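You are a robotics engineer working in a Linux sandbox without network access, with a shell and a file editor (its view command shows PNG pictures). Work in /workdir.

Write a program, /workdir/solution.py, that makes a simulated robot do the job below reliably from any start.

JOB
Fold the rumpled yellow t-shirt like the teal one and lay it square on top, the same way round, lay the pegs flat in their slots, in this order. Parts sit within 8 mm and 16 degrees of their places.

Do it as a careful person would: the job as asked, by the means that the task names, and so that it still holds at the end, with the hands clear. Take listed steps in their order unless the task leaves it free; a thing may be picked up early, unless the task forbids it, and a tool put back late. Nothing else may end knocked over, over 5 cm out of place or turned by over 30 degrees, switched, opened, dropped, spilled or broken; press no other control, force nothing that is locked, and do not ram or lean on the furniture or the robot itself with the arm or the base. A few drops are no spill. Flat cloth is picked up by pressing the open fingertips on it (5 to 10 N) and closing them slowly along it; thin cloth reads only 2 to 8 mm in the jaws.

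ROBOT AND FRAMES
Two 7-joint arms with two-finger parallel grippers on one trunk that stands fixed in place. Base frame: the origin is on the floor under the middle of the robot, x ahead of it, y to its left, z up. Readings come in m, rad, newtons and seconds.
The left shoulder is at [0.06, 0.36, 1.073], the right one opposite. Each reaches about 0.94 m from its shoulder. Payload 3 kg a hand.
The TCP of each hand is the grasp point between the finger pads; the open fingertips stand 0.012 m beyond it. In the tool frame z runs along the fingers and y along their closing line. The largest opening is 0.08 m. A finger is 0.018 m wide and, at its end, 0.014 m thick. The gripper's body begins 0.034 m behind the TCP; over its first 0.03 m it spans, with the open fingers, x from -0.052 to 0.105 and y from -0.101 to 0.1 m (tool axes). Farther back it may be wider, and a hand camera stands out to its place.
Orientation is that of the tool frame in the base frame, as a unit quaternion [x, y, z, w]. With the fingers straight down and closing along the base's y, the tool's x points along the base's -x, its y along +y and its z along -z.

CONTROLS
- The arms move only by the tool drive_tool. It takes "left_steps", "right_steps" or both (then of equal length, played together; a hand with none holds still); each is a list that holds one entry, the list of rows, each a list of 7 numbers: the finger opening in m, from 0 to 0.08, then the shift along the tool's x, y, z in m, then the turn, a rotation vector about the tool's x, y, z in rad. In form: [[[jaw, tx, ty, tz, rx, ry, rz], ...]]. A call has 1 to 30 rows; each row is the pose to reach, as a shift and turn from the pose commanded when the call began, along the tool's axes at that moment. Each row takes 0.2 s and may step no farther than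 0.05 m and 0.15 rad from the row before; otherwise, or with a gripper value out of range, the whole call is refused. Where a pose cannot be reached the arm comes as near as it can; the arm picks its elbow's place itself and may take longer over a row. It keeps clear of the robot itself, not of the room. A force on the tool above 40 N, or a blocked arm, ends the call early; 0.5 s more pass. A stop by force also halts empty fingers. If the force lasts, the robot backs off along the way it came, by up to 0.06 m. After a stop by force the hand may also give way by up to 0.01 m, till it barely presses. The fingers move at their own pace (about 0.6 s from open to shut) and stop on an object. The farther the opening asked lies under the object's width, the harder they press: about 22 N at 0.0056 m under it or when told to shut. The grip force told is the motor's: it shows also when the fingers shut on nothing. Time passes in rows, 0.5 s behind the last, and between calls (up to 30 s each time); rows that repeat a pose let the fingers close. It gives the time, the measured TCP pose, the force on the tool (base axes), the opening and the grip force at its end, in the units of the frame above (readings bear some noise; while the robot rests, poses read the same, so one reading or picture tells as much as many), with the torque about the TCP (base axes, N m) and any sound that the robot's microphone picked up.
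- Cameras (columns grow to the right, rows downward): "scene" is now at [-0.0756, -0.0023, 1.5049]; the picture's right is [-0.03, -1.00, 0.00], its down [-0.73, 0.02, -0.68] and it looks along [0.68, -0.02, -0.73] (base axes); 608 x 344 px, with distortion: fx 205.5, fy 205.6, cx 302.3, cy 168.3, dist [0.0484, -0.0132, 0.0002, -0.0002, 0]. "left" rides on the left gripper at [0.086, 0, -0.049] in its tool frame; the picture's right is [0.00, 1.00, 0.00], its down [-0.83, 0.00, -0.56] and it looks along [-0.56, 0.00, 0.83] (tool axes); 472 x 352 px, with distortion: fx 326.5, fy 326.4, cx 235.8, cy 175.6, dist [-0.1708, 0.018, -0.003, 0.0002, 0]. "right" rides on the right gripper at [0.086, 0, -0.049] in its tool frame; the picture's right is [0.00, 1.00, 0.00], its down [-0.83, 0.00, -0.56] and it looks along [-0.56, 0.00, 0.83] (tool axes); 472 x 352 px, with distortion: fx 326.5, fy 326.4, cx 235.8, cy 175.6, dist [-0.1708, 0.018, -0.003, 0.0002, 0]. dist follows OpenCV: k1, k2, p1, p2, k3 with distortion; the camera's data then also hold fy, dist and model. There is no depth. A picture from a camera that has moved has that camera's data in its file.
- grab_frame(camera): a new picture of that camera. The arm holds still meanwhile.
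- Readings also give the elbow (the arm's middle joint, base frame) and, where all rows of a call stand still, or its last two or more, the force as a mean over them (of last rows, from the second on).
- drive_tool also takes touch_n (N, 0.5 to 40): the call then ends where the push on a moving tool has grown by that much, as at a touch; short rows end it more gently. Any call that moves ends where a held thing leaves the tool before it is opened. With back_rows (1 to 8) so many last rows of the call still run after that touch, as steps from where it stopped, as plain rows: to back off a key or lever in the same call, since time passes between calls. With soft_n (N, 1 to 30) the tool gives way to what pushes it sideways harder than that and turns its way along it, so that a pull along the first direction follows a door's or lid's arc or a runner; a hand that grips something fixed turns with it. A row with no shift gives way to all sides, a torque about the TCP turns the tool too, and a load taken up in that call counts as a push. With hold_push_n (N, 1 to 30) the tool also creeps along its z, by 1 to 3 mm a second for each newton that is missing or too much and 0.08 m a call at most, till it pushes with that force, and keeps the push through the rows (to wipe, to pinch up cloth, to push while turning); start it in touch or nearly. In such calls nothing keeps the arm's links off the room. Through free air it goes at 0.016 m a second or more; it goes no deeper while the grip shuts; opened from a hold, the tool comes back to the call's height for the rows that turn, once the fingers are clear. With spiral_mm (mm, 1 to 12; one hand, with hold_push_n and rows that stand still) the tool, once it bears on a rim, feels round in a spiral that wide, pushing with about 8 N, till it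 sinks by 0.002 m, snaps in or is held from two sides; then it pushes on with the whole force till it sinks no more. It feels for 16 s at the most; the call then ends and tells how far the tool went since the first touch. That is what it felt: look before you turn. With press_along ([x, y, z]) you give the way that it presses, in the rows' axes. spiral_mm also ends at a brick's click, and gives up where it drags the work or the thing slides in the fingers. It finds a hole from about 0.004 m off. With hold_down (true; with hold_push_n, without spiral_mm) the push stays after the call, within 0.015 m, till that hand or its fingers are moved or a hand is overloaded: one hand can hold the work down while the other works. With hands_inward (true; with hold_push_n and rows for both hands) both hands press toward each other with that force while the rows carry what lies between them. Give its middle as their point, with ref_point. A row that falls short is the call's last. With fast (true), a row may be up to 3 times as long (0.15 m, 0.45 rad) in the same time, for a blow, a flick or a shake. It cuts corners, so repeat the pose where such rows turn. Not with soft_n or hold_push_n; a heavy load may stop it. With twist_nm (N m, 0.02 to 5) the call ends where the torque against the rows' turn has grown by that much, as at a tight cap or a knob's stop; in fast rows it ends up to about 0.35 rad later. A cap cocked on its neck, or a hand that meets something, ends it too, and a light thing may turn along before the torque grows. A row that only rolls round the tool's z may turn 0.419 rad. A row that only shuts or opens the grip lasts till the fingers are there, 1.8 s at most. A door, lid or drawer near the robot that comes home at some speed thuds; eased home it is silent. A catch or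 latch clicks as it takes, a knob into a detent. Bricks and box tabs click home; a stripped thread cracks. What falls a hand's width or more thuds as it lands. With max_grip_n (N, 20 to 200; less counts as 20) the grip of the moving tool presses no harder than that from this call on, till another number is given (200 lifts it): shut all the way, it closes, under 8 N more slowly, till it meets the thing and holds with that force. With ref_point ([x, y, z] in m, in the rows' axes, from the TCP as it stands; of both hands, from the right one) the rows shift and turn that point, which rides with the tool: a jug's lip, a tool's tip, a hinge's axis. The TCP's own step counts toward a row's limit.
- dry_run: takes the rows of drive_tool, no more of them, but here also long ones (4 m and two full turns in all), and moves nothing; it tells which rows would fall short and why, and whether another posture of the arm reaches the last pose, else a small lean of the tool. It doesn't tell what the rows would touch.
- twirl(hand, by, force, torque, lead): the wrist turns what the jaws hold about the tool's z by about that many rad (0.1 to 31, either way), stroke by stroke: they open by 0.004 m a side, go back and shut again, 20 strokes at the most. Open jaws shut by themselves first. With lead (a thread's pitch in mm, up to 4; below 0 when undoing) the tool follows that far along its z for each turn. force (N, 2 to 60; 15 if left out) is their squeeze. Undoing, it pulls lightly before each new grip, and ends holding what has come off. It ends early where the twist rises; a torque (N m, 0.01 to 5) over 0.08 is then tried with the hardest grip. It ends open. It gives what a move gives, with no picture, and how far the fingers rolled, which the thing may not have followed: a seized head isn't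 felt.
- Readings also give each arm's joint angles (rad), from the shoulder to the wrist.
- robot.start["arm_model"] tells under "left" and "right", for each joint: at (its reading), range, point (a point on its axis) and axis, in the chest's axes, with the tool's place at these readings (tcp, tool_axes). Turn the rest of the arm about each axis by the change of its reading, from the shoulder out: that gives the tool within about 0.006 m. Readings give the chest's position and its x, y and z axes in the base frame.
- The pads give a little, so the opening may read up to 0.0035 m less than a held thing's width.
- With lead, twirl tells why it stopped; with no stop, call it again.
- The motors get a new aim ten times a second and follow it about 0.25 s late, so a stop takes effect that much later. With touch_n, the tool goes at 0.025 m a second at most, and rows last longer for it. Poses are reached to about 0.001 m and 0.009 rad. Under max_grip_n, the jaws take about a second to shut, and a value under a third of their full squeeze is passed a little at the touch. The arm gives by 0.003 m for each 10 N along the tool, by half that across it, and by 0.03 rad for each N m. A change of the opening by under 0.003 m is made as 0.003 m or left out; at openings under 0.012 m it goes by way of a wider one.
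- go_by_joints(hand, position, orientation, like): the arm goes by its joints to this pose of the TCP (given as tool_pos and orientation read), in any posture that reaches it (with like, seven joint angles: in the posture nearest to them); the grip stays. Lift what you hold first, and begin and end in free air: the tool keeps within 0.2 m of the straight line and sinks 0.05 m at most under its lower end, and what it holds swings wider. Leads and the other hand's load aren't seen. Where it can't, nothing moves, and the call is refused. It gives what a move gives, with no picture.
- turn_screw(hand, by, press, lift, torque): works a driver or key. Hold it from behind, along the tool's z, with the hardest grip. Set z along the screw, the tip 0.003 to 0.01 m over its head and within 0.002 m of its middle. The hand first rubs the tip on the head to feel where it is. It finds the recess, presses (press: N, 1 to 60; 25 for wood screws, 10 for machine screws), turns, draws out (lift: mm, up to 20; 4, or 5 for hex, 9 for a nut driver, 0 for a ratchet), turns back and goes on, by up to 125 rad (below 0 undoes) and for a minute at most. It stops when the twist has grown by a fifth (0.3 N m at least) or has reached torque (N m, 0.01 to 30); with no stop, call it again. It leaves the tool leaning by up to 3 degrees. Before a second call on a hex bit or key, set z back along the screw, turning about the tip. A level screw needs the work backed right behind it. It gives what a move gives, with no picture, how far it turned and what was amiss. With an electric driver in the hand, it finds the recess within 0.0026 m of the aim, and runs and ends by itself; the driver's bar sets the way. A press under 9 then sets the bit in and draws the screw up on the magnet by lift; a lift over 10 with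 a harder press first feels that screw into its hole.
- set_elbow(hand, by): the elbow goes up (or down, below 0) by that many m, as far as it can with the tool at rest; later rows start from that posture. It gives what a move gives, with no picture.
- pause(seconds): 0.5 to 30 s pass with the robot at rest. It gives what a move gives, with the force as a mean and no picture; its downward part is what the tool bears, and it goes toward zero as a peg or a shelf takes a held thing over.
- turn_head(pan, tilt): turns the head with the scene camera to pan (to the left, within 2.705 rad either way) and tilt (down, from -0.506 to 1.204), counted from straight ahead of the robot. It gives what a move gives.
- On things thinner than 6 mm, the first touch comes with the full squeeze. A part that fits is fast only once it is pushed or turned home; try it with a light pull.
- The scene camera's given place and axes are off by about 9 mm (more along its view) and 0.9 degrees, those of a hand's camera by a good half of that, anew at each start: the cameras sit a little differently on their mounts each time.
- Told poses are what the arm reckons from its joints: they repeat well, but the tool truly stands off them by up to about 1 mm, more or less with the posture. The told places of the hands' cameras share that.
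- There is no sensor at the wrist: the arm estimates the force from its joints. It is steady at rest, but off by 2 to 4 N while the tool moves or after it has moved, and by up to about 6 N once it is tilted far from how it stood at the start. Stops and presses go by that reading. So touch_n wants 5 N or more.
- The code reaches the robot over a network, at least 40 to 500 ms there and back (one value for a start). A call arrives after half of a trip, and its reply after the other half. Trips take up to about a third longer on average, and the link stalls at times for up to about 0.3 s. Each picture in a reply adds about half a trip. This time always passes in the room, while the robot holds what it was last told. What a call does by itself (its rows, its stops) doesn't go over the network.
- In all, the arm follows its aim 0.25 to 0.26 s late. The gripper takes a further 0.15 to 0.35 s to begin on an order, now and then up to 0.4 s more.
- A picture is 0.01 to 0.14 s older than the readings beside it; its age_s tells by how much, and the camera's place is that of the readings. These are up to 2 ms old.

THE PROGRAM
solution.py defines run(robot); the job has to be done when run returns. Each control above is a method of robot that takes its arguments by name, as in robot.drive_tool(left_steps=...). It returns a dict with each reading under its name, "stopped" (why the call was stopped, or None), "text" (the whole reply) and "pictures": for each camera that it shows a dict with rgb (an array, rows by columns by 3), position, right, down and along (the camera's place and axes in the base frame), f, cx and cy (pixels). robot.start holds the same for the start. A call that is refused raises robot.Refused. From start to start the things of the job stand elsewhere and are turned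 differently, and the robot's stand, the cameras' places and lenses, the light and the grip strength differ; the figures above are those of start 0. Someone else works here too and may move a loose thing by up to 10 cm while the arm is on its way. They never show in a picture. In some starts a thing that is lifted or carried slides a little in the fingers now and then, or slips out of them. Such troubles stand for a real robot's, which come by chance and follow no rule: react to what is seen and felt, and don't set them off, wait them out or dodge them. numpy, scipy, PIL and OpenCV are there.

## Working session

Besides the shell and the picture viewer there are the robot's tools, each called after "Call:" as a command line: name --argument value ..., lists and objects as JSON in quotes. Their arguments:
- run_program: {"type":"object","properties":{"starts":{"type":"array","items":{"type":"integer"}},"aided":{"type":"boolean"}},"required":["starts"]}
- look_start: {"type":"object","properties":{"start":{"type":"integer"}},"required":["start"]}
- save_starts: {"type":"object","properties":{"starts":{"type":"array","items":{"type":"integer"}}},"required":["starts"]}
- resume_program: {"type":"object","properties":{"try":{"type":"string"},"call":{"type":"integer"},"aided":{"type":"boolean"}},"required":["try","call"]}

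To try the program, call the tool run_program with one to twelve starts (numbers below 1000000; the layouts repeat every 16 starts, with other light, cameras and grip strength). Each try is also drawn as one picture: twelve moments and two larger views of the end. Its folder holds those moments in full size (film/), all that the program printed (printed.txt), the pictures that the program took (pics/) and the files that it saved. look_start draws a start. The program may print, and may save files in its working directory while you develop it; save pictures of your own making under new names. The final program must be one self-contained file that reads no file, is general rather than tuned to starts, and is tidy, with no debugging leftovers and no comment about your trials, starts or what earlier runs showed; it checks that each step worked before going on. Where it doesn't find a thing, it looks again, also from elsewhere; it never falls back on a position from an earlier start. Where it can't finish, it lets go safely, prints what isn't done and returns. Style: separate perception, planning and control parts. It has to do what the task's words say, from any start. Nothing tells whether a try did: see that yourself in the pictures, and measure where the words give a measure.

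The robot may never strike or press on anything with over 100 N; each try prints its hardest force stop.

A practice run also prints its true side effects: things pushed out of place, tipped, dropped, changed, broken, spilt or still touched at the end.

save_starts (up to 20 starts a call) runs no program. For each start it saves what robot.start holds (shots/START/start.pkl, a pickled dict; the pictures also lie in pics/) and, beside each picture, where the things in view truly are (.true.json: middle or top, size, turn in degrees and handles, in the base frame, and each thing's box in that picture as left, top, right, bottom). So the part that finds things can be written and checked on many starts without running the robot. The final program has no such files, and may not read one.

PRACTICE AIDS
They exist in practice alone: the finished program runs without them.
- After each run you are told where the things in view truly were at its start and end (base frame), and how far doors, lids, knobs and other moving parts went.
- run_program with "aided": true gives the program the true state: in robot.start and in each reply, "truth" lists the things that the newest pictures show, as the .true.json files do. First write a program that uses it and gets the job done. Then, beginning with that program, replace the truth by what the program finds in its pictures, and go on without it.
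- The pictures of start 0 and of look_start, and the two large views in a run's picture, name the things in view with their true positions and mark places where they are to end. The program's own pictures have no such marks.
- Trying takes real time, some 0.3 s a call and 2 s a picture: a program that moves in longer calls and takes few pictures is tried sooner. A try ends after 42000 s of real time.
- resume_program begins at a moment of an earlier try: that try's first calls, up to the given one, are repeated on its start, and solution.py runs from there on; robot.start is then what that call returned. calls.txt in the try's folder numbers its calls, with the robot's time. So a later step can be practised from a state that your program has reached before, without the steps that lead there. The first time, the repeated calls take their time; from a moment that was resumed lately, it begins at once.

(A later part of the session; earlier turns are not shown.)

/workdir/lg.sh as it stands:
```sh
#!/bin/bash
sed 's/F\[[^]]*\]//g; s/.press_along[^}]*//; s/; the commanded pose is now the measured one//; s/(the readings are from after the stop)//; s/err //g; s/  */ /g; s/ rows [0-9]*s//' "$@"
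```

```bash
cd /workdir; ./lg.sh runs/017_start0/log.txt | sed 's/o0\.[0-9]*//g' | cut -c1-300 | tail -n +6;  for s in 1 2; do echo == $s; ./lg.sh runs/017_start$s/log.txt | sed 's/o0\.[0-9]*//g' | cut -c1-230 | tail -n +11 | head -14; done
```

```text
[18.3] 10 | r [ 0.55 -0.15 1.001] 1mm 0deg  e-0.31,1.37
[20.8] 8 | l [0.561 0.14 1.08 ] 1mm 0deg  e0.35,1.37
None [0.1901, 0.348, 1.372] 22.0
[24.5] 5 | l [0.74 0.16 0.95] 1mm 0deg  e0.37,1.27 | r [ 0.7 -0.1 0.949] 1mm 0deg  e-0.28,1.30
[27.9] 12 | l [0.774 0.154 0.79 ] 1mm 0deg  e0.39,1.14 | r [ 0.774 -0.015 0.79 ] 1mm 0deg  e-0.24,1.12
[31.1] 8 | l [0.706 0.135 1.12 ] 2mm 0deg  e0.40,1.31 | r [ 0.736 -0.035 1.12 ] 2mm 0deg  e-0.27,1.27
[34.0] 7 | l [0.644 0.045 1.16 ] 1mm 0deg  e0.38,1.34 | r [ 0.774 -0.064 1.16 ] 2mm 0deg  e-0.28,1.27
[35.5] 7 | l [0.631 0.009 1.163] 78mm 33deg  e0.38,1.35 | r [ 0.774 -0.057 1.164] 11mm 26deg  e-0.29,1.27
 SHORT ['left hand out of reach, approached as far as the arm can: row 3 (row 3: the arm would meet the other arm; short by 0.012 m and 0.087 rad)', "left joints allow a turn about the tool's z of: [2.269, 0.0]", "right joints allow a turn about the tool's z of: [0.175, -1.396]"]
[36.9] 5 | l [0.629 0. 1.158] 152mm 31deg  e0.38,1.35 | r [ 0.774 -0.068 1.147] 84mm 23deg  e-0.30,1.26
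 SHORT ['left hand out of reach, approached as far as the arm can: row 1 (row 1: the arm would meet the other arm; short by 0.022 m and 0.07 rad)', "left joints allow a turn about the tool's z of: [2.094, 0.0]", "right joints allow a turn about the tool's z of: [0.873, -1.396]"]
[39.4] 7 | l [ 0.612 -0.185 1.014] 1mm 0deg  e0.26,1.29 | r [ 0.783 -0.17 1.014] 1mm 0deg  e-0.35,1.24
[41.6] 5 | l [ 0.628 -0.345 0.965] 1mm 0deg  e0.14,1.14 | r [ 0.796 -0.331 0.965] 1mm 0deg  e-0.42,1.25
[43.0] 3 | l [ 0.617 -0.245 0.95 ] 1mm 0deg  e0.21,1.23 | r [ 0.789 -0.231 0.95 ] 1mm 0deg  e-0.38,1.24
[45.2] 3 | l [ 0.613 -0.186 0.906] 1mm 0deg  e0.24,1.24 | r [ 0.782 -0.169 0.906] 1mm 0deg  e-0.35,1.22
[46.6] 2 | l [ 0.609 -0.139 0.879] 1mm 0deg  e0.26,1.24 | r [ 0.778 -0.124 0.88 ] 1mm 0deg  e-0.33,1.20
[48.4] 2 | l [ 0.59 -0.103 0.924] 0mm 0deg  e0.30,1.28 | r [ 0.778 -0.124 0.94 ] 1mm 0deg  e-0.33,1.22
[50.6] 6 | l [0.501 0.12 1.001] 2mm 0deg  e0.30,1.39
[56.6] 26 | r [ 0.56 -0.198 1.059] 2mm 1deg  e-0.34,1.38
== 1
[31.6] 8 | l [0.707 0.134 1.12 ] 1mm 0deg  e0.39,1.32 | r [ 0.734 -0.034 1.12 ] 1mm 0deg  e-0.28,1.27
[33.8] 7 | l [0.645 0.044 1.161] 1mm 0deg  e0.38,1.33 | r [ 0.775 -0.065 1.16 ] 0mm 0deg  e-0.29,1.26
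[37.3] 8 | l [ 0.611 -0.042 1.168] 23mm 10deg  e0.37,1.37 | r [ 0.773 -0.052 1.168] 5mm 9deg  e-0.32,1.22
 SHORT ['left hand out of reach, approached as far as the arm can: row 7 (row 7: the arm would meet the other arm; short by 0.008 m and 0.07 rad)', 'right hand out of reach, approached as far as the arm can: row 7 (row 7: the arm 
[39.6] 4 | l [ 0.608 -0.125 1.075] 1mm 0deg  e0.33,1.32 | r [ 0.776 -0.109 1.076] 2mm 0deg  e-0.35,1.19
[42.0] 3 | l [ 0.612 -0.185 1.015] 1mm 0deg  e0.28,1.27 | r [ 0.783 -0.172 1.015] 2mm 0deg  e-0.40,1.18
[43.8] 5 | l [ 0.627 -0.344 0.966] 1mm 0deg  e0.13,1.15 | r [ 0.795 -0.328 0.965] 2mm 0deg  e-0.49,1.16
[46.0] 3 | l [ 0.618 -0.247 0.949] 2mm 0deg  e0.22,1.21 | r [ 0.787 -0.231 0.95 ] 1mm 0deg  e-0.45,1.16
[47.6] 3 | l [ 0.613 -0.185 0.905] 0mm 0deg  e0.28,1.19 | r [ 0.782 -0.169 0.905] 1mm 0deg  e-0.42,1.14
[49.5] 2 | l [ 0.61 -0.139 0.88 ] 2mm 0deg  e0.32,1.18 | r [ 0.779 -0.125 0.88 ] 1mm 0deg  e-0.39,1.12
[52.0] 2 | l [ 0.59 -0.092 0.913] 1mm 0deg  e0.37,1.21 | r [ 0.779 -0.126 0.941] 1mm 0deg  e-0.39,1.14
[54.4] 8 | l [0.501 0.121 1. ] 1mm 0deg  e0.32,1.39
[60.7] 26 | r [ 0.559 -0.199 1.06 ] 2mm 0deg  e-0.47,1.33
== 2
[28.2] 8 | l [0.706 0.134 1.12 ] 1mm 0deg  e0.39,1.32 | r [ 0.733 -0.034 1.12 ] 2mm 0deg  e-0.28,1.27
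[30.2] 7 | l [0.645 0.044 1.16 ] 0mm 0deg  e0.38,1.33 | r [ 0.776 -0.065 1.16 ] 1mm 0deg  e-0.29,1.26
[31.5] 6 | l [ 0.631 -0.002 1.165] 56mm 23deg  e0.38,1.35 | r [ 0.779 -0.06 1.166] 9mm 20deg  e-0.30,1.27
 SHORT ['left hand out of reach, approached as far as the arm can: row 3 (row 3: the arm would meet the other arm; short by 0.003 m and 0.017 rad)', "left joints allow a turn about the tool's z of: [4.363, 0.0]", "right joints all
[33.5] 5 | l [ 0.63 -0.003 1.164] 146mm 23deg  e0.38,1.35 | r [ 0.781 -0.07 1.148] 87mm 18deg  e-0.32,1.25
 SHORT ['left hand out of reach, approached as far as the arm can: row 1 (row 1: the arm would meet the other arm; short by 0.028 m and 0.07 rad)', "left joints allow a turn about the tool's z of: [4.014, 0.0]", "right joints allo
[36.3] 7 | l [ 0.616 -0.177 1.016] 2mm 0deg  e0.30,1.27 | r [ 0.785 -0.178 1.014] 1mm 0deg  e-0.37,1.23
[38.6] 5 | l [ 0.614 -0.337 0.963] 2mm 0deg  e0.16,1.15 | r [ 0.784 -0.338 0.966] 1mm 0deg  e-0.45,1.24
[40.7] 3 | l [ 0.615 -0.237 0.95 ] 0mm 0deg  e0.25,1.21 | r [ 0.786 -0.238 0.949] 1mm 0deg  e-0.41,1.22
[42.7] 3 | l [ 0.614 -0.18 0.905] 2mm 0deg  e0.29,1.21 | r [ 0.786 -0.178 0.905] 1mm 0deg  e-0.38,1.20
[43.6] 2 | l [ 0.613 -0.133 0.88 ] 2mm 0deg  e0.33,1.20 | r [ 0.785 -0.134 0.881] 2mm 0deg  e-0.36,1.17
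[45.7] 2 | l [ 0.609 -0.086 0.918] 2mm 0deg  e0.37,1.23 | r [ 0.785 -0.132 0.941] 2mm 0deg  e-0.36,1.19
[47.6] 7 | l [0.5 0.12 1. ] 1mm 0deg  e0.31,1.39
[53.2] 25 | r [ 0.558 -0.199 1.06 ] 2mm 0deg  e-0.35,1.38
```

```bash
cd /workdir; ls; wc -l dev.py runs/015_start0/solution.py
```

```text
__pycache__
base11.py
base8.py
cam.py
dev.py
kin.py
lg.sh
mont.py
pics
runs
shots
show.py
solution.py
st.py
start0
tr.py
v
  143 dev.py
   73 runs/015_start0/solution.py
  216 total
```

```bash
cd /workdir; cat dev.py; echo ------; cat runs/015_start0/solution.py
```

```text
import os, sys, time, pickle
import numpy as np, cv2
from scipy.spatial.transform import Rotation as Rot
from kin import *
from cam import *
H=('left','right')
CAM_DIR=np.array([-0.56,0,0.83]);CAM_POS=np.array([0.086,0,-0.049])
def look_pose(eye,target,down=(0,0,-1)):
    """tool pose whose camera is at eye, looks at target, picture's down towards `down`"""
    eye=np.array(eye,float);a=np.array(target,float)-eye;a/=np.linalg.norm(a)
    d=np.array(down,float);d-=a*(a@d);d/=np.linalg.norm(d);r=np.cross(d,a)
    C=np.array([[0,1,0],[-.829,0,-.559],[-.559,0,.829]]).T
    R=Rot.from_matrix(np.array([r,d,a]).T@C.T).as_matrix()
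    return eye-R@CAM_POS,R
class Bot:
    def __init__(s, robot):
        s.r = robot; s.last = dict(robot.start); s.t0=time.time()
        if 'left_opening' not in s.last: s.upd(robot.pause(seconds=0.5))
        s.jaw = {h: (0.0 if s.last[h+'_grip_force']>5 else min(0.08,s.last[h+'_opening'])) for h in H}; s.n=0
    def upd(s, rep):
        s.last.update(rep); return rep
    def pose(s, h):
        return np.array(s.last[h+'_tool_pos']), Rot.from_quat(s.last[h+'_orientation']).as_matrix()
    def rows(s,seqs,**kw):
        """seqs: hand -> list of (p,R,jaw) absolute"""
        args={}
        for h,seq in seqs.items():
            p0,R0=s.pose(h)
            args[h+'_steps']=[[[float(j),*(R0.T@(np.array(p)-p0)),*Rot.from_matrix(R0.T@R).as_rotvec()] for p,R,j in seq]]
            s.jaw[h]=seq[-1][2]
        t=time.time();t0=s.last.get('time_s',0)
        rep=s.upd(s.r.drive_tool(**args,**kw))
        print(f"[{rep['time_s']:.1f}] {len(seq)} rows {time.time()-t:.0f}s",rep['stopped'] or '',kw or '',*[f"| {h[0]} {np.round(s.pose(h)[0],3)} err {np.linalg.norm(s.pose(h)[0]-seqs[h][-1][0])*1000:.0f}mm {np.degrees(Rot.from_matrix(s.pose(h)[1].T@seqs[h][-1][1]).magnitude()):.0f}deg F{rep[h+'_wrist_force']} o{rep[h+'_opening']} e{rep[h+'_elbow'][1]:.2f},{rep[h+'_elbow'][2]:.2f}" for h in seqs],flush=True)
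        if max(np.linalg.norm(s.pose(h)[0]-seqs[h][-1][0]) for h in seqs)>0.015: print('   SHORT',[l for l in rep['text'].split('\n') if not l.startswith(('left_','right_','time_s','chest','head'))])
        return rep
    def move(s, step=0.045, turn=0.13, hold=0, **goals):
        """goals: hand -> (p,R) or list of such"""
        kw = {k: goals.pop(k) for k in list(goals) if k not in H}
        goals={h:(g if isinstance(g,list) else [g]) for h,g in goals.items()}
        m=max(len(g) for g in goals.values())
        cur={h:s.pose(h) for h in goals};seqs={h:[] for h in goals}
        for i in range(m):
            nxt={h:g[min(i,len(g)-1)] for h,g in goals.items()}
            nxt={h:(np.array(g[0],float),cur[h][1] if g[1] is None else g[1]) for h,g in nxt.items()}
            n=1
            for h in goals:
                n=max(n,int(np.ceil(np.linalg.norm(nxt[h][0]-cur[h][0])/step)),int(np.ceil(Rot.from_matrix(cur[h][1].T@nxt[h][1]).magnitude()/turn)))
            for h in goals:
                (p0,R0),(p,R)=cur[h],nxt[h];w=Rot.from_matrix(R0.T@R).as_rotvec()
                seqs[h]+=[(p0+(p-p0)*k/n,R0@Rot.from_rotvec(w*k/n).as_matrix(),s.jaw[h]) for k in range(1,n+1)]
            cur=nxt
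        for h in goals: seqs[h]+=[seqs[h][-1]]*hold
        N=len(seqs[h]);per=int(np.ceil(N/np.ceil(N/22)))if N>30 or kw.get('split') else 30
        for i in range(0,N,per):
            rep=s.rows({h:q[i:i+per] for h,q in seqs.items()},**kw)
            if rep['stopped']:break
        return rep
    def grip(s,n=1,**jaws):
        kw = {k: jaws.pop(k) for k in list(jaws) if k not in H}
        seqs={h:[(*s.pose(h),s.jaw[h]+(j-s.jaw[h])*k/n) for k in range(1,n+1)] for h,j in jaws.items()}
        return s.rows(seqs,**kw)
    def grab(s, cam):
        rep = s.r.grab_frame(camera=cam)
        for t in rep.get('truth') or []:
            if t['name'].startswith('yellow'): s.truth=t
        return Cam(rep['pictures'][cam])
    def joints(s,h,p,R,like=None):
        kw={} if like is None else {'like':[float(x) for x in like]}
        rep=s.upd(s.r.go_by_joints(hand=h,position=[float(x) for x in p],orientation=[float(x) for x in Rot.from_matrix(R).as_quat()],**kw))
        print(f"[{rep['time_s']:.1f}] joints",h,rep['stopped'],np.round(s.pose(h)[0],3),rep[h+'_joint angles'])
        return rep
SH={'left':np.array([0.06,0.36]),'right':np.array([0.06,-0.36])}
def start_no():
    import re
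    return int(re.search(r'start(\d+)',os.getcwd()).group(1))
def grot(yaw,lean):
    """closing line level; camera side towards yaw+180; tips lean towards yaw"""
    return tool_rot(yaw,lean,yaw)
def tip_pose(xy,R,z):
    """TCP pose with the fingertips' lowest edge at height z over xy"""
    p=np.array([xy[0],xy[1],z+0.009*abs(R[2,0])])-0.012*R[:,2]
    return p,R
def pinch(b,g,opening=0.04,z=0.74,n=4,push=7,above=0.06):
    for h in g:b.jaw[h]=opening
    b.move(**{h:[(tip_pose(xy,R,z+0.006)[0]+np.array([0,0,above]),R),tip_pose(xy,R,z+0.006)] for h,(xy,R) in g.items()})
    b.rows({h:[(*b.pose(h),opening)]*4+[(*b.pose(h),opening*(1-k/n)) for k in range(1,n+1)] for h in g},hold_push_n=push)
def log_to_file():
    sys.stdout=open('log.txt','w',buffering=1)
def pinch2(b,g,opening=0.04,z=0.74,mode='push',n=2,push=7,above=0.05,depth=0.0):
    for h in g:b.jaw[h]=opening[h] if isinstance(opening,dict) else opening
    op=dict(b.jaw)
    up=np.array([0,0,above])
    if mode=='push':
        b.move(**{h:[(tip_pose(xy,R,z)[0]+up,R),tip_pose(xy,R,z+0.012),tip_pose(xy,R,z+0.003)] for h,(xy,R) in g.items()})
        b.rows({h:[(*b.pose(h),op[h])]+[(*b.pose(h),op[h]*(1-k/n)) for k in range(1,n+1)] for h in g},hold_push_n=push)
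    else:
        b.move(**{h:[(tip_pose(xy,R,z)[0]+up,R),tip_pose(xy,R,z+0.012),tip_pose(xy,R,z+0.003),tip_pose(xy,R,z-depth)] for h,(xy,R) in g.items()})
        b.grip(n,**{h:0 for h in g})
def survey(b,h='right',x=0.5,y=-0.12,z=1.2,lean=-8):
    b.move(**{h:([x,y,z],grot(0,lean))});return b.grab(h)
def stretch(h,p,R):
    z=R[:,2];d=np.array(p)-0.207*z-np.r_[SH[h],1.073];al=d@z
    return np.hypot(al,np.sqrt(max(d@d-al*al,0))-0.088)
def fit(h,p,R,lim=0.70):
    """lean the tool outwards as little as needed to reach p"""
    d=np.array(p[:2])-SH[h];ax=np.array([d[1],-d[0],0])/np.linalg.norm(d)
    for a in range(0,70,2):
        Q=Rot.from_rotvec(ax*np.radians(a)).as_matrix()@R
        if stretch(h,p,Q)<=lim:break
    else: print('UNREACHABLE',h,p)
    return np.array(p,float),Q
def path(b,L,**kw): return b.move(left=[fit('left',*l[0]) for l in L],right=[fit('right',*l[1]) for l in L],**kw)
def thing(rep,name): return [t for t in rep['truth'] if t['name'].startswith(name)][0]
def view(target,yaw,lean,dist):
    R=grot(yaw,lean);eye=np.array(target,float)-R@CAM_DIR*dist
    return eye-R@CAM_POS,R
def things(rep,name): return [t for t in rep['truth'] if t['name'].startswith(name)]
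def unit(deg): return np.array([np.cos(np.radians(deg)),np.sin(np.radians(deg))])
def pair(xy,z,th,d,leanL,leanR,roll,flip=False):
    """left hand lies in direction th from the right one; tips roll towards th-90"""
    e=np.r_[unit(th),0];QL,QR=[Rot.from_rotvec(-e*np.radians(r)).as_matrix() for r in np.broadcast_to(roll,2)];c=np.r_[xy,z]
    return (c+e*d/2,QL@tool_rot(th-180*flip,leanL,th+180)),(c-e*d/2,QR@tool_rot(th,leanR,th))
def rect(cam,z=0.748,x=(0.53,0.95),y=(-0.36,0.24),res=0.001):
    im=cam.top(z,x,y,res,False).astype(np.float32);ok=im.sum(2)>150
    q=cv2.GaussianBlur((im[...,1]-im[...,0])/(im.sum(2)+1),(0,0),1.5)
    hi=np.percentile(q[ok],95);lo=np.percentile(q[ok],20);m=((q>(hi+lo)/2)&ok).astype(np.uint8)
    m=cv2.morphologyEx(m,cv2.MORPH_OPEN,np.ones((7,7)))
    c=max(cv2.findContours(m,cv2.RETR_EXTERNAL,cv2.CHAIN_APPROX_NONE)[0],key=cv2.contourArea)[:,0]
    P=np.c_[x[1]-c[:,1]*res,y[1]-c[:,0]*res];best=None
    for a in np.arange(-30,30,0.5):
        A=np.array([unit(a),unit(a+90)]);Q=P@A.T;l=np.percentile(Q,8,0);h=np.percentile(Q,92,0)
        e=np.minimum(np.minimum(abs(Q-l),abs(Q-h)).min(1),0.01).mean()
        if best is None or e<best[0]:best=(e,a,A,l,h,Q)
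    e,a,A,l,h,Q=best
    print('rect',np.round((l+h)/2@A,3),np.round(h-l,3),a,'out',np.round(l-Q.min(0),3),np.round(Q.max(0)-h,3))
    return (l+h)/2@A,h-l,a,Q.min(0)-(l+h)/2
def ymask(cam,z=0.748,x=(0.53,0.98),y=(-0.36,0.24),res=0.001):
    im=cam.top(z,x,y,res,False).astype(np.float32);ok=im.sum(2)>150
    q=cv2.GaussianBlur((im[...,1]-im[...,0])/(im.sum(2)+1),(0,0),1.5)
    hi=np.percentile(q[ok],95);lo=np.percentile(q[ok],20);m=((q>(hi+lo)/2)&ok).astype(np.uint8)
    m=cv2.morphologyEx(m,cv2.MORPH_OPEN,np.ones((7,7)))
    c=max(cv2.findContours(m,cv2.RETR_EXTERNAL,cv2.CHAIN_APPROX_NONE)[0],key=cv2.contourArea)[:,0]
    return np.c_[x[1]-c[:,1]*res,y[1]-c[:,0]*res]
------
import sys; sys.path.insert(0,'/workdir')
from dev import *
def run(robot):
    log_to_file()
    try: work(robot)
    except Exception:
        import traceback;print(traceback.format_exc())
def work(robot):
    b = Bot(robot); s=start_no(); print(time.strftime('%X'))
    b.move(right=([0.62,-0.45,1.08],grot(0,-15)));rep=robot.grab_frame(camera='right');bd0=thing(rep,'white');print(bd0)
    RL=grot(-30,18);RR=grot(10,20)
    b.jaw={'left':.035,'right':.035}
    b.move(left=([0.70,0.0,0.92],RL),right=([0.82,-0.24,0.92],RR))
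    pinch2(b,{'left':((0.762,-0.043),RL),'right':((0.875,-0.222),RR)},0.035,n=1)
    yc=-0.06
    def both(x,z,w,lean,yaw=25): return ([x,yc+w/2,z],grot(-yaw,lean)),([x,yc-w/2,z],grot(yaw,lean))
    path(b,[(([0.74,0.0,0.85],RL),([0.82,-0.24,0.85],RR)),both(0.58,1.15,0.36,15),both(0.48,1.12,0.43,10),both(0.50,0.98,0.43,10),both(0.66,0.86,0.43,10,15),both(0.865,0.80,0.42,25,5)])
    b.grip(left=0.04,right=0.04);b.jaw['right']=0.08
    b.move(left=[([0.83,0.17,0.92],None),([0.55,0.22,1.0],grot(0,0))],right=[([0.83,-0.29,0.92],None),([0.50,-0.10,1.12],grot(0,-8))])
    b.grab('right')
    c=np.array(b.truth['own_corners'])[:2,:2];c=c[np.argsort(-c[:,1])]
    u=(c[0]-c[1])/np.linalg.norm(c[0]-c[1]);v=np.array([u[1],-u[0]]);yaw=np.degrees(np.arctan2(v[1],v[0]));mid=c.mean(0)
    def go(W,**k): return path(b,W,**k)
    def pinch_pair(l,r,op,via,push=7):
        b.jaw={h:op for h in H};up=lambda p,z:(p[0]+[0,0,z],p[1]);l=fit('left',*l);r=fit('right',*r)
        b.move(left=via[0]+[up(l,0.06),up(l,0.012),up(l,0.003)],right=via[1]+[up(r,0.06),up(r,0.012),up(r,0.003)])
        b.rows({h:[(*b.pose(h),op)]+[(*b.pose(h),op*(1-k/2)) for k in range(1,3)] for h in H},hold_push_n=push)
    def release(o,away):
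        b.grip(left=o,right=o);b.move(**{h:[(b.pose(h)[0]-0.05*b.pose(h)[1][:,2],None),(b.pose(h)[0]-0.05*b.pose(h)[1][:,2]+away,None)] for h in H})
    def look(y,x=0.58):
        b.jaw={'right':0.08,'left':0.08}
        b.move(left=([0.48,max(y+0.24,0.15),1.06],grot(0,0)),right=([x,y,1.06],grot(0,-15)));return b.grab('right')
    d=0.28;m=mid+v*0.203
    l,r=pair(m,0.755,yaw+90,d,0,0,0);pinch_pair(l,r,0.04,([],[]))
    d=0.277
    go([pair(m-v*0.02,0.90,yaw+90,d,0,0,0),pair((0.70,-0.05),1.08,90,d,0,0,0),pair((0.68,-0.05),1.08,45,d,0,10,0),pair((0.683,-0.07),1.04,0,d,-10,18,15)])
    b.grab('scene')
    go([pair((0.683,y),z,0,d,-10,15,ro) for y,z,ro in[(-0.075,0.96,25),(0.04,0.84,30),(0.15,0.775,25)]],step=0.03)
    release(0.03,[0,0,0.08])
    cam=look(0.04);neck=np.array(b.truth['neck'][:2]);print(b.truth)
    P=ymask(cam);xs=np.arange(max(neck[0]-0.1,0.58),neck[0]+0.12,0.01);ys=[P[abs(P[:,0]-x)<0.003,1].max() for x in xs];k,y0=np.polyfit(xs,ys,1)
    a=np.degrees(np.arctan(k));u=unit(a);v=unit(a-90);ln=(neck-np.array([0,y0]))@v;print('fold',a,y0+k*neck[0],'len',ln)
    def push(bd,to,psi2,side,lean):
        psi=bd['yaw']+90;c=np.array(bd['centre'][:2]);D=to-c;L=np.linalg.norm(D)
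        n=unit((psi+psi2)/2+90*side);t=np.array([-n[1],n[0]]);off=-(0.115*(D@t)/(D@n)+0.0085*np.radians(psi2-psi)/L);print('off',off)
        def at(f,gap=0,z=0):
            y=psi+(psi2-psi)*f+90*side;p=c+D*f-unit(y)*(0.124+gap)+unit(y+90)*off
            return tip_pose(p,grot(y,lean),0.7415+z)
        b.move(right=[at(0,0.03,0.15),at(0,0.015,0.015),at(0,0.012)],hold=1)
        b.move(right=[at(f) for f in np.linspace(0,1,5)],step=0.016)
        b.move(right=[at(1,0.015),at(1,0.03,0.15),([0.56,to[1],1.08],grot(0,-15))]);rep=robot.grab_frame(camera='right')
        print([(t['name'][:10],t['centre'][:2],t.get('yaw')) for t in rep['truth'] if t['name'][:4] in('fold','whit')])
        return rep
    b.move(right=([0.62,-0.45,1.0],grot(45,0)))
    rep=push(bd0,np.array([0.71,-0.205]),5,1,15);teal=thing(rep,'folded teal');bd=thing(rep,'white')
    A=neck+u*0.095-v*0.036;B=neck+u*0.095-v*(ln-0.018);d=np.linalg.norm(A-B);m=(A+B)/2
    op=[0.05,0.06,0.08][s%3]
    l,r=pair(m,0.759,a+90,d,6,0,0,True)
    pinch_pair(l,r,op,([([0.70,0.18,0.95],grot(-20,0))],[([0.68,-0.08,0.95],grot(30,0))]))
    psi=teal['yaw']+90;tc=np.array(teal['centre'][:2]);tc=tc+unit(psi)*(-(ln+0.012)/2+0.018+d/2)
    dh=[0,-0.012][s//3%2];back=[-0.1325,-0.12][s//6]
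    def over(t,h,ro=0): return pair(tc+unit(psi+90)*t,0.80+h,psi+180,d,18,3,ro,True)
    go([pair(m-u*0.03,0.92,a+90,d,8,3,0,True),pair((0.72,0.05),1.15,100,d,10,5,0,True),pair((0.71,0.02),1.18,140,d,14,5,0,True),over(0.15,0.37)])
    b.grab('scene')
    go([over(0.0875,0.275+dh),over(0.0275,0.215+dh,-10),over(back,0.165+dh,-20),over(back+0.04,0.17+dh,-15)],step=0.035)
    go([over(-0.0325,0.15+dh,-10),over(0.0275,0.105+dh),over(0.062,0.055),over(0.073,0.022)],step=0.03)
    release(0.025,[0,0.02,0.05])
    tc=np.array(teal['centre'][:2])
    rect(look(tc[1],0.56),z=0.80);print('teal',tc,psi,b.truth)
    b.move(right=([0.46,tc[1],0.93],grot(0,20)));b.grab('right')
    b.move(left=([0.45,0.28,1.06],grot(0,0)),right=([0.60,-0.1,1.0],grot(-30,0)))
    push(bd,np.array(bd0['centre'][:2]),bd0['yaw']+90,-1,22)
    print(time.strftime('%X'))
```

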